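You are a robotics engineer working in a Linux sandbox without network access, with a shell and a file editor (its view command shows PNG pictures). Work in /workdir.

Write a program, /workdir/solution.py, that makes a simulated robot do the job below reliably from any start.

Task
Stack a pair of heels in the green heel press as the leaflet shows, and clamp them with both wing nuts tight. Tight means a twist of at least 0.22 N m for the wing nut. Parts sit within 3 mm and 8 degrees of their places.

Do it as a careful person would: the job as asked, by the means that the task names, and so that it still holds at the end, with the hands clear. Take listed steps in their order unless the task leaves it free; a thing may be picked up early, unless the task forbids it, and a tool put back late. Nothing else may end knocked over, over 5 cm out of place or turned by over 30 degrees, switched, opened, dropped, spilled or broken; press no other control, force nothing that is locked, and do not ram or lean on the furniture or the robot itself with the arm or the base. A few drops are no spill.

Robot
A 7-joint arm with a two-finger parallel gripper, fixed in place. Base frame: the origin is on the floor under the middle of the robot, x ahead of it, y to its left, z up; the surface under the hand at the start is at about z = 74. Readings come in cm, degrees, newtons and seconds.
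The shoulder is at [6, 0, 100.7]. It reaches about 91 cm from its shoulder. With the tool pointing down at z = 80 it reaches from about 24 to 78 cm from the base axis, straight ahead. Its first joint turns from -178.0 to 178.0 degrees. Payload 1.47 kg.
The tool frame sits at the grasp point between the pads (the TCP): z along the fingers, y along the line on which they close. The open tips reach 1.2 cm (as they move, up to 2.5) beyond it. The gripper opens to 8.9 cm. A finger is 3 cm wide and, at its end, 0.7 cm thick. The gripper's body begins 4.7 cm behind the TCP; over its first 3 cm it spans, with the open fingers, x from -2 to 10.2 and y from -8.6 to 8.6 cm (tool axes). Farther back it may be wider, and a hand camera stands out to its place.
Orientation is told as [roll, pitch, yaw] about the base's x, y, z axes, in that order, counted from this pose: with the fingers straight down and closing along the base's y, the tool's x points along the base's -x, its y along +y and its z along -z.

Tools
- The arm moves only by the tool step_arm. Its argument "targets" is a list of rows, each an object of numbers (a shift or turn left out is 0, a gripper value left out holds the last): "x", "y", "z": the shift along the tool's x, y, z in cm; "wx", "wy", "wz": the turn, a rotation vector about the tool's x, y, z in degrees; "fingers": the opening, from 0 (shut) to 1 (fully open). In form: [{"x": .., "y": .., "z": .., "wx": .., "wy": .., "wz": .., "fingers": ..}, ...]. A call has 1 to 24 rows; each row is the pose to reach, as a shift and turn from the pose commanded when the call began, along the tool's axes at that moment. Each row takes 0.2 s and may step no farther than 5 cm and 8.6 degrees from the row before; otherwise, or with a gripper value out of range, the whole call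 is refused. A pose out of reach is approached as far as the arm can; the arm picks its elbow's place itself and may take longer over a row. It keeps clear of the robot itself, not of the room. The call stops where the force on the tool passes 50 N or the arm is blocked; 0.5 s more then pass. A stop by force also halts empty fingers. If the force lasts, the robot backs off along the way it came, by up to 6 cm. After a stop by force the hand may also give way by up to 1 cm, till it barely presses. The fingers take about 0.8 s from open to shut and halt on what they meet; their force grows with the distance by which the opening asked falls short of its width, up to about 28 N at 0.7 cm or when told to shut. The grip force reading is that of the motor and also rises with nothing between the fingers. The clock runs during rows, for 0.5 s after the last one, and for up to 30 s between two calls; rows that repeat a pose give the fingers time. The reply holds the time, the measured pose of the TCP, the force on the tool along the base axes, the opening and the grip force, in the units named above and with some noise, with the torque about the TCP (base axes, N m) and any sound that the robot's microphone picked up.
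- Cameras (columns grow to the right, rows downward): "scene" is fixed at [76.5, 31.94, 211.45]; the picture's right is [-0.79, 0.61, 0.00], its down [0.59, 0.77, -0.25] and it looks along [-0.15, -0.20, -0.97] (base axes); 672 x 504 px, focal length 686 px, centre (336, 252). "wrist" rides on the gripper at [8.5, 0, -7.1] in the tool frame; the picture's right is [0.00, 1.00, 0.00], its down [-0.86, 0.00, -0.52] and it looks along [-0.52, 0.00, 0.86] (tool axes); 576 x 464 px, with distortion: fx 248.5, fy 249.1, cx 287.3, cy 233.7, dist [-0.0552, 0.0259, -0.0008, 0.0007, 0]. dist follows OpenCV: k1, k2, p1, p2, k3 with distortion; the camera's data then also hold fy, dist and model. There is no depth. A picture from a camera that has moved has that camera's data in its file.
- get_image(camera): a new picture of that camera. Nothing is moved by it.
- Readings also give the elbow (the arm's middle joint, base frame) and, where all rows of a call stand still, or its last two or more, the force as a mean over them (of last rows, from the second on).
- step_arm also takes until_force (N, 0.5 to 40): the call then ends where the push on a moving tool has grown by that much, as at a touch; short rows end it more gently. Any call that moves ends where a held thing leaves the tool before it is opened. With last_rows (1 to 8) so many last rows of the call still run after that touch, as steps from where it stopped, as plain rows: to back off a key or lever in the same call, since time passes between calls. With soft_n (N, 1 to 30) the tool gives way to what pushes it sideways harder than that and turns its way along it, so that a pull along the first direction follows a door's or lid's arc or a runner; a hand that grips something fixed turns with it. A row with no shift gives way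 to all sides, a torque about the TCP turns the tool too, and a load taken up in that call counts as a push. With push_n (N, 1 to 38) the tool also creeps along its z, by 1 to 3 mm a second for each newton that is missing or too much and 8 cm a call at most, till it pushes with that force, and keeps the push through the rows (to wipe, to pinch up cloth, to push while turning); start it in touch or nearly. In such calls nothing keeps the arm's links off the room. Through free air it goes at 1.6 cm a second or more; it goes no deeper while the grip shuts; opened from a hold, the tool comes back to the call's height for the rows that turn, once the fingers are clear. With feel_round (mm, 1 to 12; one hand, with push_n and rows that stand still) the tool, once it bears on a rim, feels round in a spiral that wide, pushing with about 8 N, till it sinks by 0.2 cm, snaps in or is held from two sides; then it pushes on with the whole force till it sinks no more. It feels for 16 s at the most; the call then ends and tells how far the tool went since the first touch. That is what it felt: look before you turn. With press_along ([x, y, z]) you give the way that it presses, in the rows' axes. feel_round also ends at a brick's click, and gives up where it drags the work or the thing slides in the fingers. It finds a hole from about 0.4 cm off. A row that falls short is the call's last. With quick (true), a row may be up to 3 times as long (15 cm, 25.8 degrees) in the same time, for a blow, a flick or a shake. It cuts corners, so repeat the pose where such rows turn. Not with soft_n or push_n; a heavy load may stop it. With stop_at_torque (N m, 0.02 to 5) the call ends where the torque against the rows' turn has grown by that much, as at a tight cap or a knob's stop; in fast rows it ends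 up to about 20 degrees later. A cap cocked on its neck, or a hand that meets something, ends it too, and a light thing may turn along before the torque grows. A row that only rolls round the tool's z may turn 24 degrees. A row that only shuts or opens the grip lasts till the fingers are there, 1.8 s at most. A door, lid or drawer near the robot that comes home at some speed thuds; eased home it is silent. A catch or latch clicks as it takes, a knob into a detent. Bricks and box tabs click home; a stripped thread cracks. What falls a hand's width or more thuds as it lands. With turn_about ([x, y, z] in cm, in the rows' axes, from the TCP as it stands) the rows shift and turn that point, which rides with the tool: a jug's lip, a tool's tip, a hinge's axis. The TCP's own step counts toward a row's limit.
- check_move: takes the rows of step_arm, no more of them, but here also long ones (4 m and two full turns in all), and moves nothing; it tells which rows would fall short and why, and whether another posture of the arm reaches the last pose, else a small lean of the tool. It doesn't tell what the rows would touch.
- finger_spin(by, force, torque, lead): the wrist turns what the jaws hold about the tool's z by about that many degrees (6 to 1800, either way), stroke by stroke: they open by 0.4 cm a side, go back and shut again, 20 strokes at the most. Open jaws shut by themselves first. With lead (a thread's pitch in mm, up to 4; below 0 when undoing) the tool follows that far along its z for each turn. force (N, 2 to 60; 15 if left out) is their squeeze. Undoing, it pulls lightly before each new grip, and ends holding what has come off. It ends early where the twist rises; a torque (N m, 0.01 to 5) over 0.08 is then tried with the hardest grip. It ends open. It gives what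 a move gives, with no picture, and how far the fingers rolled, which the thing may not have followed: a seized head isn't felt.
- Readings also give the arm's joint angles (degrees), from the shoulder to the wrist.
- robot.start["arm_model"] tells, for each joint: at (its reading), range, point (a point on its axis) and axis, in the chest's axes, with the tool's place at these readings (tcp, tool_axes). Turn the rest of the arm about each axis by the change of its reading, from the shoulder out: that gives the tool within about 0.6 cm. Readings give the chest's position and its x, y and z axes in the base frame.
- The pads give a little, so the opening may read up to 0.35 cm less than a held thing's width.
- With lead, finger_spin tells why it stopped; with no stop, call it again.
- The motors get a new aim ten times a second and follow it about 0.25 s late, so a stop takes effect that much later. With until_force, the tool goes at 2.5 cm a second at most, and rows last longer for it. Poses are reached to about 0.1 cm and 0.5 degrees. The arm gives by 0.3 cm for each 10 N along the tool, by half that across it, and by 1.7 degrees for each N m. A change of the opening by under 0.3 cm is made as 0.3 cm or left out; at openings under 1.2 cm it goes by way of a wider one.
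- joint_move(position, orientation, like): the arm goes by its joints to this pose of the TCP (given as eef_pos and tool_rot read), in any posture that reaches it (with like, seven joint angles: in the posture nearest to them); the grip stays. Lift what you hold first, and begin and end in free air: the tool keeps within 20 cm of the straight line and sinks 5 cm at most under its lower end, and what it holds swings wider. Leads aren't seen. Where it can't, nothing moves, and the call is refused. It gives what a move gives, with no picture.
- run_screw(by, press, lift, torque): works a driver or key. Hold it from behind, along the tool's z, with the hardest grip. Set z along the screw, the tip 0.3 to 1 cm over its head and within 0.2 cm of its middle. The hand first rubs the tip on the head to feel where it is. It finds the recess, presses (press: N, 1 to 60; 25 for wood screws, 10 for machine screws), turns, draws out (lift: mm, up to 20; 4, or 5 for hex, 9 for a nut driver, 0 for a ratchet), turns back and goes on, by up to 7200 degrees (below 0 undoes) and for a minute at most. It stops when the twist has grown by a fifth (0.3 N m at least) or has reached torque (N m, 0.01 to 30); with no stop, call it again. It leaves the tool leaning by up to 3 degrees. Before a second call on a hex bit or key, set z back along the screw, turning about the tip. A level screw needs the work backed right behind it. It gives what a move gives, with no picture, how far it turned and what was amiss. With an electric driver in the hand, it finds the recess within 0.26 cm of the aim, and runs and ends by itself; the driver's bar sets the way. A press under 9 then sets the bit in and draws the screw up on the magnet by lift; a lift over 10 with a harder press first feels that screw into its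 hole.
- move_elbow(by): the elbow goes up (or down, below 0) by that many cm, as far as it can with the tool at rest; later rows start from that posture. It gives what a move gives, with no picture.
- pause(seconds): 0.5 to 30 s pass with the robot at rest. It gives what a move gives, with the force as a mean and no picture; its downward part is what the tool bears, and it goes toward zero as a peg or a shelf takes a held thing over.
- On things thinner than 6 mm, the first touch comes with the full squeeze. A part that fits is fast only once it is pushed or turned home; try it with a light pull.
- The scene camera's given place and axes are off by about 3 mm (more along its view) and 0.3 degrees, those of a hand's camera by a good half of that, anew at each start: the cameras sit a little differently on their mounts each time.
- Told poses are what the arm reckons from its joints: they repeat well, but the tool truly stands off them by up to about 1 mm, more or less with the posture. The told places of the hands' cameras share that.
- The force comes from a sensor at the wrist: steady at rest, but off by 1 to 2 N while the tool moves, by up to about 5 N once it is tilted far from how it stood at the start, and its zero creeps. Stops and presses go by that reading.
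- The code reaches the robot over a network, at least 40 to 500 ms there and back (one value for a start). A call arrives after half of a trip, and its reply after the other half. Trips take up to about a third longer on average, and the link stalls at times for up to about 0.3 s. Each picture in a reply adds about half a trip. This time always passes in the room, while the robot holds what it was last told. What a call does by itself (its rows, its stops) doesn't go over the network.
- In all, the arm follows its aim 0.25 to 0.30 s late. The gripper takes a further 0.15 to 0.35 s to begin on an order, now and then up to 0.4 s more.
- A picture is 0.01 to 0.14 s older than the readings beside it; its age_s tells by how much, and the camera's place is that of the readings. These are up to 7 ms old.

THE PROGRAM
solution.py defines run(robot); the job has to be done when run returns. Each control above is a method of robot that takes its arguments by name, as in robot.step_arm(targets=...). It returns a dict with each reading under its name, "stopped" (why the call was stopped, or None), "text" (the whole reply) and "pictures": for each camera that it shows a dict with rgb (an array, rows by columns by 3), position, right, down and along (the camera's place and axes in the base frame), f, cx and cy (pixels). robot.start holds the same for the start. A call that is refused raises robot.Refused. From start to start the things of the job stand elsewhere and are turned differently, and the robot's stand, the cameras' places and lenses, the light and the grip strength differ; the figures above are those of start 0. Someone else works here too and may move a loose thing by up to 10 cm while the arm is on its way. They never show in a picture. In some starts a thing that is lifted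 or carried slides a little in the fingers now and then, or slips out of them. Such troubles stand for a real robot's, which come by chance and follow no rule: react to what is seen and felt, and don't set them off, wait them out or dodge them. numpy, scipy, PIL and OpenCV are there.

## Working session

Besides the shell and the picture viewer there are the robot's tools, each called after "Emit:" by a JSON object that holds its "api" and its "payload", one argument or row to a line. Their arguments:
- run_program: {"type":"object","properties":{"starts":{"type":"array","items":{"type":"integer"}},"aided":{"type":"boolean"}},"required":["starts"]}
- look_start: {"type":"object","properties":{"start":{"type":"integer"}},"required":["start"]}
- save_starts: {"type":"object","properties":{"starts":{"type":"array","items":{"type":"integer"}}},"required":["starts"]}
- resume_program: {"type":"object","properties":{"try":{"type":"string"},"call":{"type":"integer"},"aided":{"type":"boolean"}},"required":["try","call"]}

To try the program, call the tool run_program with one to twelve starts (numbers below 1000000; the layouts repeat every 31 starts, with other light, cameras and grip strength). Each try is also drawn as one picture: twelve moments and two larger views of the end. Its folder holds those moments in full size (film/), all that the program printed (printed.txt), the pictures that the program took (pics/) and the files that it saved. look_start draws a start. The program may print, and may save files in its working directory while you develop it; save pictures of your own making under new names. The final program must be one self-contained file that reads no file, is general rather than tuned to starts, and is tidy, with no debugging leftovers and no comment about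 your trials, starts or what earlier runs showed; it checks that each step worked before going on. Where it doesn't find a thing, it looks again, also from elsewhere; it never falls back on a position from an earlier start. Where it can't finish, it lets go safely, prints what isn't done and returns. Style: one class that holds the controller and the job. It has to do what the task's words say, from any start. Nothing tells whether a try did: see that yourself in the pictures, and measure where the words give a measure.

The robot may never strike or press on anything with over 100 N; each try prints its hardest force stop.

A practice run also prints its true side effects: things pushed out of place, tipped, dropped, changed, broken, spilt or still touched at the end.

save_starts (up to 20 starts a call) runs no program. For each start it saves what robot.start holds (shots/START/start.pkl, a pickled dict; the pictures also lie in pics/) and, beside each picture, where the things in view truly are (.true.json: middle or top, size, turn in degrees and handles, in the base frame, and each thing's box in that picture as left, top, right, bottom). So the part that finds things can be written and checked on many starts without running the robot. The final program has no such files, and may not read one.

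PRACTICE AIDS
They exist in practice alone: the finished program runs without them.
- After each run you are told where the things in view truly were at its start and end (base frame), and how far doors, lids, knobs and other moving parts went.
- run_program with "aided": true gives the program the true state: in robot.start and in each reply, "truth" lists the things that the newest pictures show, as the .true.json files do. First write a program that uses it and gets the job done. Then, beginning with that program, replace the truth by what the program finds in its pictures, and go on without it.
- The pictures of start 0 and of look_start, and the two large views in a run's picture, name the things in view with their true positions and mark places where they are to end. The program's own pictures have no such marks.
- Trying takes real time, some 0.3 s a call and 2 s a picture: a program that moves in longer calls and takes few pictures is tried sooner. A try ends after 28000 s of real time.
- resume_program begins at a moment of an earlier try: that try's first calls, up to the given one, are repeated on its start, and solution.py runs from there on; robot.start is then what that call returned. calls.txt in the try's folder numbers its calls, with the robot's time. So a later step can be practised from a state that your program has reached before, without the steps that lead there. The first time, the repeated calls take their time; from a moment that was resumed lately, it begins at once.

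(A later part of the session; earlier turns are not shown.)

Emit:
{"api": "run_program", "payload": {
  "starts": [269,270,271,273,274,275,276,277,278,279,280,281]
}}

```text
start 269: the program ran to its end; ended at 1183 s after 621 calls; force stops 0; side effects: none; picture: runs/076_start269/film.png
truly, at the start (base frame, cm): dark lift middle [52.4, -59.1, 74.4], turned -41.0 degrees; dark lift middle [10.6, -33.6, 74.4], turned -67.0 degrees; pale lift middle [37.7, -32.3, 74.4], turned -156.0 degrees; pale lift middle [46.3, -38.7, 74.4], turned 151.0 degrees; oxblood lift middle [24.6, -33.7, 74.4], turned -42.0 degrees; oxblood lift middle [54.1, -49.4, 74.4], turned -71.0 degrees; tan lift middle [49.7, -24.3, 74.4], turned -137.0 degrees; tan lift middle [28.7, -22.8, 74.4], turned 147.0 degrees; rubber top piece middle [50.7, -70.4, 74.4], turned -127.0 degrees; rubber top piece middle [33.8, -11.1, 74.4], turned 144.0 degrees; wooden caul middle [21.3, -23.0, 74.6], turned 56.0 degrees; pressure bar middle [33.0, -60.2, 75.6], turned 138.0 degrees; wing nut middle [58.5, -42.4, 74.8], turned 43.0 degrees; wing nut middle [15.0, -44.3, 75.2], turned 165.0 degrees
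truly, at the end (base frame, cm): dark lift middle [32.6, -42.4, 76.0], turned 135.0 degrees; dark lift middle [38.2, -48.1, 76.0], turned 135.0 degrees; pale lift middle [32.7, -42.4, 76.8], turned 135.0 degrees; pale lift middle [38.4, -48.0, 76.8], turned 135.0 degrees; oxblood lift middle [38.4, -47.9, 77.6], turned 134.0 degrees; oxblood lift middle [32.8, -42.2, 77.6], turned 135.0 degrees; tan lift middle [32.9, -42.1, 78.4], turned 135.0 degrees; tan lift middle [38.5, -47.8, 78.4], turned 135.0 degrees; rubber top piece middle [38.6, -47.7, 79.2], turned 135.0 degrees; rubber top piece middle [33.0, -42.0, 79.2], turned 135.0 degrees; wooden caul middle [35.7, -44.9, 80.2], turned 135.0 degrees; pressure bar middle [35.8, -44.9, 81.2], turned 135.0 degrees; wing nut middle [43.2, -52.3, 82.7], turned 56.0 degrees; wing nut middle [28.3, -37.5, 82.7], turned -105.0 degrees; bar rest middle [35.2, -57.8, 74.6], turned 138.0 degrees; leaflet middle [15.9, -64.7, 87.3], turned 135.0 degrees
Trying again: the fingers missed the rubber top piece.

start 270: the program ran to its end; ended at 1561 s after 791 calls; force stops 0; side effects: none; picture: runs/076_start270/film.png
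truly, at the start (base frame, cm): dark lift middle [68.8, 31.0, 74.4], turned 137.0 degrees; dark lift middle [34.6, -5.1, 74.4], turned -178.0 degrees; pale lift middle [30.2, 22.4, 74.4], turned -72.0 degrees; pale lift middle [52.6, 19.6, 74.4], turned -62.0 degrees; oxblood lift middle [43.3, 20.3, 74.4], turned -129.0 degrees; oxblood lift middle [61.6, 19.5, 74.4], turned -110.0 degrees; tan lift middle [29.9, 2.3, 74.4], turned 9.0 degrees; tan lift middle [43.9, 31.2, 74.4], turned 156.0 degrees; rubber top piece middle [78.6, 4.5, 74.4], turned 90.0 degrees; rubber top piece middle [25.0, 12.4, 74.4], turned 175.0 degrees; wooden caul middle [67.9, 25.9, 75.4], turned -151.0 degrees; pressure bar middle [54.9, -5.7, 75.6], turned 179.0 degrees; wing nut middle [70.6, 10.2, 74.8], turned 97.0 degrees; wing nut middle [26.9, -10.2, 74.8], turned 95.0 degrees; bar rest middle [55.0, -2.4, 74.6], turned 179.0 degrees; leaflet middle [52.0, -19.6, 87.3], turned 180.0 degrees
truly, at the end (base frame, cm): dark lift middle [56.1, 8.0, 76.0], turned -180.0 degrees; dark lift middle [48.1, 8.0, 76.0], turned -180.0 degrees; pale lift middle [48.1, 8.2, 76.8], turned -180.0 degrees; pale lift middle [56.0, 8.2, 76.8], turned -180.0 degrees; oxblood lift middle [56.0, 8.3, 77.6], turned -180.0 degrees; oxblood lift middle [48.0, 8.3, 77.6], turned -179.0 degrees; tan lift middle [48.0, 8.5, 78.4], turned -179.0 degrees; tan lift middle [56.0, 8.4, 78.4], turned -180.0 degrees; rubber top piece middle [48.0, 8.5, 79.2], turned -179.0 degrees; rubber top piece middle [56.0, 8.6, 79.2], turned -180.0 degrees; wooden caul middle [52.0, 8.5, 80.2], turned 0.0 degrees; pressure bar middle [52.0, 8.6, 81.2], turned -180.0 degrees; wing nut middle [41.5, 8.5, 82.7], turned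 150.0 degrees; wing nut middle [62.5, 8.5, 82.7], turned 126.0 degrees; bar rest middle [55.0, -2.4, 74.6], turned 179.0 degrees; leaflet middle [52.0, -19.6, 87.3], turned 180.0 degrees
Trying again: the pale lift slipped out of the fingers.
Trying again: the fingers missed the oxblood lift.

start 271: the program ran to its end; ended at 1245 s after 627 calls; force stops 0; side effects: none; picture: runs/076_start271/film.png
truly, at the start (base frame, cm): dark lift middle [11.6, -73.4, 74.4], turned -148.0 degrees; dark lift middle [-7.4, -26.1, 74.4], turned -56.0 degrees; pale lift middle [12.3, -34.4, 74.4], turned 81.0 degrees; pale lift middle [13.1, -45.3, 74.4], turned 3.0 degrees; oxblood lift middle [25.1, -24.6, 74.4], turned -91.0 degrees; oxblood lift middle [-5.4, -64.8, 74.4], turned -29.0 degrees; tan lift middle [28.8, -49.5, 74.4], turned 131.0 degrees; tan lift middle [29.6, -41.2, 74.4], turned -25.0 degrees; rubber top piece middle [15.7, -58.8, 74.4], turned -28.0 degrees; rubber top piece middle [1.4, -26.4, 74.4], turned 128.0 degrees; wooden caul middle [7.4, -29.0, 75.4], turned 127.0 degrees; pressure bar middle [-11.8, -50.3, 75.6], turned 88.0 degrees; wing nut middle [2.0, -76.6, 74.8], turned 95.0 degrees; wing nut middle [-16.2, -20.4, 74.8], turned 61.0 degrees
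truly, at the end (base frame, cm): dark lift middle [3.0, -51.0, 76.0], turned 90.0 degrees; dark lift middle [3.0, -43.1, 76.0], turned 90.0 degrees; pale lift middle [3.2, -51.0, 76.8], turned 90.0 degrees; pale lift middle [3.1, -43.1, 76.8], turned 90.0 degrees; oxblood lift middle [3.3, -43.1, 77.6], turned 90.0 degrees; oxblood lift middle [3.3, -51.1, 77.6], turned 90.0 degrees; tan lift middle [3.4, -51.0, 78.4], turned 89.0 degrees; tan lift middle [3.4, -43.0, 78.4], turned 90.0 degrees; rubber top piece middle [3.5, -51.0, 79.2], turned 89.0 degrees; rubber top piece middle [3.6, -43.0, 79.2], turned 90.0 degrees; wooden caul middle [3.5, -47.0, 80.2], turned 90.0 degrees; pressure bar middle [3.5, -47.1, 81.2], turned -90.0 degrees; wing nut middle [3.5, -57.5, 82.7], turned -149.0 degrees; wing nut middle [3.5, -36.5, 82.7], turned -147.0 degrees; bar rest middle [-8.5, -50.4, 74.6], turned 88.0 degrees; leaflet middle [-24.6, -47.0, 87.3], turned 90.0 degrees

start 273: the program ran to its end; ended at 1621 s after 763 calls; force stops 0; side effects: none; picture: runs/076_start273/film.png
truly, at the start (base frame, cm): dark lift middle [57.1, -0.6, 74.4], turned 83.0 degrees; dark lift middle [69.4, -43.3, 74.4], turned -52.0 degrees; pale lift middle [42.1, -37.4, 74.4], turned 59.0 degrees; pale lift middle [39.0, -13.1, 74.4], turned -79.0 degrees; oxblood lift middle [63.8, -52.7, 74.4], turned 163.0 degrees; oxblood lift middle [53.5, -34.1, 74.4], turned 77.0 degrees; tan lift middle [46.6, -14.1, 74.4], turned 16.0 degrees; tan lift middle [51.8, -49.8, 74.4], turned -60.0 degrees; rubber top piece middle [76.2, -1.7, 74.4], turned 27.0 degrees; rubber top piece middle [40.6, -47.5, 74.4], turned 72.0 degrees; wooden caul middle [62.3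, -2.6, 74.6], turned 74.0 degrees; pressure bar middle [77.3, -28.0, 75.6], turned -90.0 degrees; wing nut middle [72.3, -15.2, 74.8], turned -31.0 degrees; wing nut middle [71.6, -53.8, 74.8], turned -71.0 degrees
truly, at the end (base frame, cm): dark lift middle [62.0, -32.0, 76.0], turned -90.0 degrees; dark lift middle [62.1, -24.0, 76.0], turned -90.0 degrees; pale lift middle [61.9, -32.0, 76.8], turned -90.0 degrees; pale lift middle [61.9, -24.0, 76.8], turned -90.0 degrees; oxblood lift middle [61.8, -24.0, 77.6], turned -90.0 degrees; oxblood lift middle [61.8, -32.0, 77.6], turned -90.0 degrees; tan lift middle [61.6, -32.0, 78.4], turned -90.0 degrees; tan lift middle [61.6, -24.0, 78.4], turned -90.0 degrees; rubber top piece middle [61.5, -32.0, 79.2], turned -90.0 degrees; rubber top piece middle [61.5, -23.9, 79.2], turned -90.0 degrees; wooden caul middle [61.6, -28.1, 80.2], turned 90.0 degrees; pressure bar middle [61.5, -28.0, 81.2], turned -90.0 degrees; wing nut middle [61.5, -38.5, 82.7], turned 89.0 degrees; wing nut middle [61.5, -17.5, 82.7], turned 107.0 degrees; bar rest middle [74.0, -28.0, 74.6], turned -90.0 degrees; leaflet middle [89.6, -28.0, 87.3], turned -90.0 degrees
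Trying again: the rubber top piece slipped out of the fingers.
Trying again: the fingers missed the wing nut.
Trying again: the wing nut slipped out of the fingers.

start 274: the program ran to its end; ended at 1442 s after 696 calls; force stops 0; side effects: none; picture: runs/076_start274/film.png
truly, at the start (base frame, cm): dark lift middle [73.4, 18.2, 74.4], turned 85.0 degrees; dark lift middle [41.1, -8.2, 74.4], turned -156.0 degrees; pale lift middle [36.6, 32.3, 74.4], turned 150.0 degrees; pale lift middle [55.7, 19.7, 74.4], turned 164.0 degrees; oxblood lift middle [36.8, 13.7, 74.4], turned 126.0 degrees; oxblood lift middle [91.0, 3.7, 74.4], turned 174.0 degrees; tan lift middle [63.5, 13.4, 74.4], turned -16.0 degrees; tan lift middle [41.5, 4.3, 74.4], turned -124.0 degrees; rubber top piece middle [80.6, -3.5, 74.4], turned -33.0 degrees; rubber top piece middle [47.0, 13.0, 74.4], turned -170.0 degrees; wooden caul middle [48.4, 15.3, 75.4], turned -161.0 degrees; pressure bar middle [61.3, -10.1, 75.6], turned -176.0 degrees; wing nut middle [82.5, -13.1, 74.8], turned 148.0 degrees; wing nut middle [29.4, -2.0, 74.8], turned -26.0 degrees
truly, at the end (base frame, cm): dark lift middle [61.0, 3.0, 76.0], turned 180.0 degrees; dark lift middle [53.0, 3.0, 76.0], turned 179.0 degrees; pale lift middle [53.0, 3.2, 76.8], turned 180.0 degrees; pale lift middle [61.0, 3.2, 76.8], turned 180.0 degrees; oxblood lift middle [61.0, 3.3, 77.6], turned 180.0 degrees; oxblood lift middle [53.0, 3.3, 77.6], turned 180.0 degrees; tan lift middle [61.0, 3.5, 78.4], turned 180.0 degrees; tan lift middle [53.0, 3.5, 78.4], turned -179.0 degrees; rubber top piece middle [52.9, 3.6, 79.2], turned 180.0 degrees; rubber top piece middle [61.0, 3.6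, 79.2], turned 180.0 degrees; wooden caul middle [57.1, 3.5, 80.2], turned 180.0 degrees; pressure bar middle [57.1, 3.5, 81.2], turned 180.0 degrees; wing nut middle [67.5, 3.5, 82.7], turned 126.0 degrees; wing nut middle [46.5, 3.5, 82.7], turned -49.0 degrees; bar rest middle [61.0, -6.8, 74.6], turned -176.0 degrees; leaflet middle [57.0, -24.6, 87.3], turned 180.0 degrees
Trying again: the dark lift slipped out of the fingers.

start 275: the program ran to its end; ended at 1396 s after 602 calls; force stops 0; side effects: none; picture: runs/076_start275/film.png
truly, at the start (base frame, cm): dark lift middle [48.3, 31.5, 74.4], turned -128.0 degrees; dark lift middle [25.9, -3.4, 74.4], turned -132.0 degrees; pale lift middle [44.6, 18.7, 74.4], turned -136.0 degrees; pale lift middle [61.5, 32.5, 74.4], turned 171.0 degrees; oxblood lift middle [35.2, 11.6, 74.4], turned 179.0 degrees; oxblood lift middle [72.1, 11.4, 74.4], turned -89.0 degrees; tan lift middle [69.3, 31.7, 74.4], turned 157.0 degrees; tan lift middle [26.3, 9.4, 74.4], turned 43.0 degrees; rubber top piece middle [72.2, 1.7, 74.4], turned 129.0 degrees; rubber top piece middle [64.2, -0.6, 74.4], turned 56.0 degrees; wooden caul middle [52.7, 19.0, 75.1], turned -11.0 degrees; pressure bar middle [52.0, -7.3, 75.6], turned 180.0 degrees; wing nut middle [80.2, -5.3, 74.8], turned -137.0 degrees; wing nut middle [35.6, -3.0, 74.8], turned 15.0 degrees; leaflet middle [52.0, -19.6, 87.3], turned 180.0 degrees; bar rest middle [52.0, -4.0, 74.6], turned 180.0 degrees
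truly, at the end (base frame, cm): dark lift middle [56.1, 8.0, 76.0], turned 180.0 degrees; dark lift middle [48.0, 8.0, 76.0], turned 180.0 degrees; pale lift middle [48.0, 8.2, 76.8], turned 180.0 degrees; pale lift middle [56.0, 8.2, 76.8], turned 180.0 degrees; oxblood lift middle [48.0, 8.3, 77.6], turned 180.0 degrees; oxblood lift middle [56.0, 8.3, 77.6], turned -179.0 degrees; tan lift middle [56.0, 8.4, 78.4], turned -180.0 degrees; tan lift middle [48.0, 8.5, 78.4], turned -180.0 degrees; rubber top piece middle [56.0, 8.5, 79.2], turned 179.0 degrees; rubber top piece middle [48.0, 8.5, 79.2], turned -180.0 degrees; wooden caul middle [52.0, 8.5, 80.2], turned 0.0 degrees; pressure bar middle [52.0, 8.5, 81.2], turned 180.0 degrees; wing nut middle [62.5, 8.5, 82.7], turned 129.0 degrees; wing nut middle [41.5, 8.5, 82.7], turned 136.0 degrees; bar rest middle [52.0, -4.0, 74.6], turned -180.0 degrees; leaflet middle [52.0, -19.6, 87.3], turned 180.0 degrees

start 276: the program ran to its end; ended at 1402 s after 658 calls; force stops 0; side effects: none; picture: runs/076_start276/film.png
truly, at the start (base frame, cm): dark lift middle [74.2, -6.7, 74.4], turned -27.0 degrees; dark lift middle [26.6, 11.7, 74.4], turned -24.0 degrees; pale lift middle [38.7, 4.3, 74.4], turned -13.0 degrees; pale lift middle [72.4, 9.0, 74.4], turned 92.0 degrees; oxblood lift middle [32.3, -9.9, 74.4], turned -120.0 degrees; oxblood lift middle [49.9, 16.3, 74.4], turned 39.0 degrees; tan lift middle [58.6, 7.0, 74.4], turned 13.0 degrees; tan lift middle [35.1, 14.4, 74.4], turned -27.0 degrees; rubber top piece middle [70.2, -16.8, 74.4], turned 7.0 degrees; rubber top piece middle [50.6, 6.0, 74.4], turned 169.0 degrees; wooden caul middle [43.7, 8.2,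 75.4], turned 142.0 degrees; pressure bar middle [51.7, -20.0, 75.6], turned 178.0 degrees; wing nut middle [67.7, 0.9, 74.8], turned 15.0 degrees; wing nut middle [29.2, -3.2, 74.8], turned -1.0 degrees; bar rest middle [51.8, -16.7, 74.6], turned 178.0 degrees; leaflet middle [56.1, -34.1, 87.3], turned 178.0 degrees
truly, at the end (base frame, cm): dark lift middle [48.0, -7.0, 76.0], turned -180.0 degrees; dark lift middle [56.0, -7.0, 76.0], turned -179.0 degrees; pale lift middle [48.0, -6.8, 76.8], turned 179.0 degrees; pale lift middle [56.0, -6.8, 76.8], turned -179.0 degrees; oxblood lift middle [48.0, -6.7, 77.6], turned 179.0 degrees; oxblood lift middle [56.0, -6.7, 77.6], turned -179.0 degrees; tan lift middle [56.0, -6.5, 78.4], turned -179.0 degrees; tan lift middle [48.0, -6.6, 78.4], turned 179.0 degrees; rubber top piece middle [48.0, -6.5, 79.2], turned 180.0 degrees; rubber top piece middle [56.0, -6.4, 79.2], turned -179.0 degrees; wooden caul middle [52.1, -6.5, 80.2], turned -180.0 degrees; pressure bar middle [52.1, -6.5, 81.2], turned 180.0 degrees; wing nut middle [62.5, -6.5, 82.7], turned 115.0 degrees; wing nut middle [41.5, -6.5, 82.7], turned 116.0 degrees; bar rest middle [51.8, -16.7, 74.6], turned 178.0 degrees; leaflet middle [56.1, -34.1, 87.3], turned 178.0 degrees
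Trying again: the fingers met something beside the pale lift.

start 277: the program ran to its end; ended at 1771 s after 890 calls; force stops 0; side effects: none; picture: runs/076_start277/film.png
truly, at the start (base frame, cm): dark lift middle [52.1, 10.6, 74.4], turned -134.0 degrees; dark lift middle [73.3, -10.3, 74.4], turned -76.0 degrees; pale lift middle [38.4, 12.2, 74.4], turned -35.0 degrees; pale lift middle [67.6, 27.4, 74.4], turned 112.0 degrees; oxblood lift middle [50.6, -7.5, 74.4], turned -2.0 degrees; oxblood lift middle [40.3, 0.2, 74.4], turned 120.0 degrees; tan lift middle [31.7, 21.6, 74.4], turned 66.0 degrees; tan lift middle [62.6, -12.8, 74.4], turned -157.0 degrees; rubber top piece middle [68.6, 40.3, 74.4], turned -66.0 degrees; rubber top piece middle [43.8, 39.0, 74.4], turned -33.0 degrees; wooden caul middle [41.2, 1.3, 75.4], turned -7.0 degrees; pressure bar middle [76.4, 14.5, 75.6], turned -88.0 degrees; wing nut middle [55.0, 25.7, 74.8], turned -83.0 degrees; wing nut middle [83.9, -13.9, 74.8], turned -156.0 degrees; right toe half middle [49.2, 50.9, 76.2], turned -90.0 degrees; bar rest middle [73.1, 14.4, 74.6], turned -88.0 degrees
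truly, at the end (base frame, cm): dark lift middle [62.0, 16.0, 76.0], turned -91.0 degrees; dark lift middle [62.0, 8.0, 76.0], turned -90.0 degrees; pale lift middle [61.9, 16.0, 76.8], turned -91.0 degrees; pale lift middle [61.9, 8.0, 76.8], turned -90.0 degrees; oxblood lift middle [61.7, 16.0, 77.6], turned -91.0 degrees; oxblood lift middle [61.7, 8.0, 77.6], turned -90.0 degrees; tan lift middle [61.6, 8.0, 78.4], turned -90.0 degrees; tan lift middle [61.6, 16.0, 78.4], turned -91.0 degrees; rubber top piece middle [61.4, 8.0, 79.2], turned -90.0 degrees; rubber top piece middle [61.5, 16.0, 79.2], turned -91.0 degrees; wooden caul middle [61.5, 12.0, 80.2], turned -90.0 degrees; pressure bar middle [61.5, 12.1, 81.2], turned 90.0 degrees; wing nut middle [61.5, 22.5, 82.7], turned 148.0 degrees; wing nut middle [61.5, 1.5, 82.7], turned -61.0 degrees; bar rest middle [73.1, 14.4, 74.6], turned -88.0 degrees; leaflet middle [89.6, 12.0, 87.3], turned -90.0 degrees
Trying again: the dark lift slipped out of the fingers.
Trying again: the pressure bar slipped out of the fingers.
Trying again: the wing nut slipped out of the fingers.
Trying again: the fingers met something beside the wing nut.
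Trying again: the wing nut slipped out of the fingers.
Trying again: the wing nut slipped out of the fingers.

start 278: the program ran to its end; ended at 1315 s after 683 calls; force stops 0; side effects: none; picture: runs/076_start278/film.png
truly, at the start (base frame, cm): dark lift middle [66.5, 19.3, 74.4], turned 121.0 degrees; dark lift middle [32.5, 1.8, 74.4], turned -125.0 degrees; pale lift middle [34.6, 26.5, 74.4], turned 50.0 degrees; pale lift middle [65.7, 33.6, 74.4], turned 139.0 degrees; oxblood lift middle [37.4, 18.1, 74.4], turned -100.0 degrees; oxblood lift middle [77.0, 23.3, 74.4], turned 96.0 degrees; tan lift middle [55.0, 25.4, 74.4], turned 89.0 degrees; tan lift middle [28.1, 14.1, 74.4], turned 107.0 degrees; rubber top piece middle [68.2, 10.4, 74.4], turned -99.0 degrees; rubber top piece middle [57.2, 16.0, 74.4], turned -69.0 degrees; wooden caul middle [35.7, 16.1, 75.4], turned 178.0 degrees; pressure bar middle [55.2, -5.4, 75.6], turned -174.0 degrees; wing nut middle [78.1, -9.8, 74.8], turned 143.0 degrees; wing nut middle [25.4, -9.9, 74.8], turned -54.0 degrees
truly, at the end (base frame, cm): dark lift middle [48.1, 8.0, 76.0], turned -180.0 degrees; dark lift middle [56.1, 8.0, 76.0], turned -180.0 degrees; pale lift middle [48.1, 8.2, 76.8], turned -180.0 degrees; pale lift middle [56.1, 8.1, 76.8], turned 180.0 degrees; oxblood lift middle [56.1, 8.3, 77.6], turned -180.0 degrees; oxblood lift middle [48.1, 8.3, 77.6], turned -180.0 degrees; tan lift middle [56.1, 8.5, 78.4], turned 180.0 degrees; tan lift middle [48.1, 8.5, 78.4], turned -180.0 degrees; rubber top piece middle [56.0, 8.6, 79.2], turned 180.0 degrees; rubber top piece middle [48.1, 8.6, 79.2], turned -180.0 degrees; wooden caul middle [52.0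, 8.6, 80.2], turned 0.0 degrees; pressure bar middle [52.0, 8.6, 81.2], turned 180.0 degrees; wing nut middle [62.5, 8.5, 82.7], turned 125.0 degrees; wing nut middle [41.5, 8.5, 82.7], turned -36.0 degrees; bar rest middle [54.8, -2.1, 74.6], turned -174.0 degrees; leaflet middle [52.0, -19.6, 87.3], turned 180.0 degrees

start 279: the program ran to its end; ended at 1371 s after 719 calls; force stops 0; side effects: none; picture: runs/076_start279/film.png
truly, at the start (base frame, cm): dark lift middle [76.5, 11.8, 74.4], turned 18.0 degrees; dark lift middle [27.0, -17.0, 74.4], turned 73.0 degrees; pale lift middle [61.3, 13.1, 74.4], turned -110.0 degrees; pale lift middle [70.0, -4.6, 74.4], turned -142.0 degrees; oxblood lift middle [25.9, -7.8, 74.4], turned -116.0 degrees; oxblood lift middle [48.7, 18.4, 74.4], turned 57.0 degrees; tan lift middle [52.6, 2.0, 74.4], turned 49.0 degrees; tan lift middle [32.4, 10.7, 74.4], turned 11.0 degrees; rubber top piece middle [67.1, -12.9, 74.4], turned -78.0 degrees; rubber top piece middle [40.6, 1.3, 74.4], turned 46.0 degrees; wooden caul middle [57.9, 8.8, 75.0], turned -5.0 degrees; pressure bar middle [53.4, -20.3, 75.6], turned 176.0 degrees; wing nut middle [75.7, -16.5, 74.8], turned -10.0 degrees; wing nut middle [35.0, -13.5, 74.8], turned -168.0 degrees
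truly, at the end (base frame, cm): dark lift middle [56.0, -7.0, 76.0], turned -180.0 degrees; dark lift middle [48.1, -7.0, 76.0], turned -180.0 degrees; pale lift middle [48.1, -6.8, 76.8], turned -180.0 degrees; pale lift middle [56.1, -6.8, 76.8], turned -180.0 degrees; oxblood lift middle [56.1, -6.7, 77.6], turned -180.0 degrees; oxblood lift middle [48.0, -6.7, 77.6], turned 180.0 degrees; tan lift middle [48.0, -6.6, 78.4], turned 180.0 degrees; tan lift middle [56.0, -6.5, 78.4], turned -179.0 degrees; rubber top piece middle [48.0, -6.5, 79.2], turned 180.0 degrees; rubber top piece middle [56.0, -6.4, 79.2], turned -178.0 degrees; wooden caul middle [52.0, -6.5, 80.2], turned 0.0 degrees; pressure bar middle [52.1, -6.5, 81.2], turned 180.0 degrees; wing nut middle [62.5, -6.5, 82.7], turned 119.0 degrees; wing nut middle [41.5, -6.5, 82.7], turned -66.0 degrees; bar rest middle [53.6, -17.0, 74.6], turned 176.0 degrees; leaflet middle [52.0, -34.6, 87.3], turned 180.0 degrees
Trying again: the dark lift slipped out of the fingers.
Trying again: the tan lift slipped out of the fingers.

start 280: the program ran to its end; ended at 1438 s after 689 calls; force stops 0; side effects: none; picture: runs/076_start280/film.png
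truly, at the start (base frame, cm): dark lift middle [40.2, -13.9, 74.4], turned 172.0 degrees; dark lift middle [72.7, -34.1, 74.4], turned 76.0 degrees; pale lift middle [45.4, -38.8, 74.4], turned -33.0 degrees; pale lift middle [65.0, -0.8, 74.4], turned 87.0 degrees; oxblood lift middle [64.0, -43.2, 74.4], turned 175.0 degrees; oxblood lift middle [58.5, 15.5, 74.4], turned -2.0 degrees; tan lift middle [56.4, -2.5, 74.4], turned 173.0 degrees; tan lift middle [45.5, -27.7, 74.4], turned 171.0 degrees; rubber top piece middle [74.9, 2.2, 74.4], turned 137.0 degrees; rubber top piece middle [38.0, -25.5, 74.4], turned -8.0 degrees; wooden caul middle [48.5, 0.5, 74.6], turned -164.0 degrees; pressure bar middle [75.5, -16.2, 75.6], turned -85.0 degrees; wing nut middle [69.0, 10.5, 74.8], turned 131.0 degrees; wing nut middle [51.8, -21.1, 74.8], turned 163.0 degrees; bar rest middle [72.2, -16.5, 74.6], turned -85.0 degrees
truly, at the end (base frame, cm): dark lift middle [62.0, -22.0, 76.0], turned -90.0 degrees; dark lift middle [62.0, -13.9, 76.0], turned -90.0 degrees; pale lift middle [61.9, -22.0, 76.8], turned -90.0 degrees; pale lift middle [61.9, -14.0, 76.8], turned -90.0 degrees; oxblood lift middle [61.7, -22.0, 77.6], turned -90.0 degrees; oxblood lift middle [61.8, -14.0, 77.6], turned -90.0 degrees; tan lift middle [61.5, -14.0, 78.4], turned -90.0 degrees; tan lift middle [61.6, -22.0, 78.4], turned -90.0 degrees; rubber top piece middle [61.5, -22.0, 79.2], turned -90.0 degrees; rubber top piece middle [61.4, -14.0, 79.2], turned -90.0 degrees; wooden caul middle [61.6, -18.0, 80.2], turned 90.0 degrees; pressure bar middle [61.5, -17.9, 81.2], turned -90.0 degrees; wing nut middle [61.5, -7.5, 82.7], turned -63.0 degrees; wing nut middle [61.5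, -28.5, 82.7], turned -87.0 degrees; bar rest middle [72.2, -16.5, 74.6], turned -84.0 degrees; leaflet middle [89.6, -18.0, 87.3], turned -90.0 degrees

start 281: the program ran to its end; ended at 1256 s after 597 calls; force stops 0; side effects: none; picture: runs/076_start281/film.png
truly, at the start (base frame, cm): dark lift middle [68.6, -31.3, 74.4], turned 19.0 degrees; dark lift middle [25.9, -32.7, 74.4], turned -38.0 degrees; pale lift middle [42.4, -2.3, 74.4], turned 99.0 degrees; pale lift middle [56.8, -47.6, 74.4], turned -161.0 degrees; oxblood lift middle [39.0, -22.2, 74.4], turned 131.0 degrees; oxblood lift middle [64.2, -23.3, 74.4], turned -114.0 degrees; tan lift middle [53.3, -37.3, 74.4], turned 69.0 degrees; tan lift middle [28.2, -19.1, 74.4], turned -66.0 degrees; rubber top piece middle [47.3, -53.4, 74.4], turned -149.0 degrees; rubber top piece middle [47.7, -29.4, 74.4], turned -92.0 degrees; wooden caul middle [12.6, -30.4, 74.6], turned -143.0 degrees; pressure bar middle [31.5, -48.4, 75.6], turned 137.0 degrees; wing nut middle [52.8, -63.8, 74.8], turned 166.0 degrees; wing nut middle [48.8, -12.5, 74.8], turned 156.0 degrees
truly, at the end (base frame, cm): dark lift middle [39.6, -35.4, 76.0], turned 135.0 degrees; dark lift middle [45.3, -41.0, 76.0], turned 135.0 degrees; pale lift middle [39.8, -35.3, 76.8], turned 135.0 degrees; pale lift middle [45.4, -40.9, 76.8], turned 135.0 degrees; oxblood lift middle [39.9, -35.2, 77.6], turned 135.0 degrees; oxblood lift middle [45.4, -40.8, 77.6], turned 135.0 degrees; tan lift middle [39.9, -35.1, 78.4], turned 135.0 degrees; tan lift middle [45.6, -40.7, 78.4], turned 135.0 degrees; rubber top piece middle [45.6, -40.6, 79.2], turned 135.0 degrees; rubber top piece middle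 [40.0, -35.0, 79.2], turned 135.0 degrees; wooden caul middle [42.8, -37.8, 80.2], turned 135.0 degrees; pressure bar middle [42.8, -37.9, 81.2], turned 135.0 degrees; wing nut middle [50.2, -45.3, 82.7], turned 66.0 degrees; wing nut middle [35.4, -30.4, 82.7], turned -91.0 degrees; bar rest middle [33.8, -46.0, 74.6], turned 137.0 degrees; leaflet middle [22.9, -57.7, 87.3], turned 135.0 degrees
```

```bash
cd /workdir && cmp solution.py final_076.py && echo same && python3 -m py_compile solution.py && wc -l solution.py && ls runs | tail -14
```

```text
same
2318 solution.py
074_start259
075_start259
076_start269
076_start270
076_start271
076_start273
076_start274
076_start275
076_start276
076_start277
076_start278
076_start279
076_start280
076_start281
```

```bash
cd /workdir && for d in runs/076_*; do echo "== $d"; cat $d/printed.txt | tail -25; done
```

```text
== runs/076_start269
Trying again: the fingers missed the rubber top piece.
== runs/076_start270
Trying again: the pale lift slipped out of the fingers.
Trying again: the fingers missed the oxblood lift.
== runs/076_start271
== runs/076_start273
Trying again: the rubber top piece slipped out of the fingers.
Trying again: the fingers missed the wing nut.
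Trying again: the wing nut slipped out of the fingers.
== runs/076_start274
Trying again: the dark lift slipped out of the fingers.
== runs/076_start275
== runs/076_start276
Trying again: the fingers met something beside the pale lift.
== runs/076_start277
Trying again: the dark lift slipped out of the fingers.
Trying again: the pressure bar slipped out of the fingers.
Trying again: the wing nut slipped out of the fingers.
Trying again: the fingers met something beside the wing nut.
Trying again: the wing nut slipped out of the fingers.
Trying again: the wing nut slipped out of the fingers.
== runs/076_start278
== runs/076_start279
Trying again: the dark lift slipped out of the fingers.
Trying again: the tan lift slipped out of the fingers.
== runs/076_start280
== runs/076_start281
```

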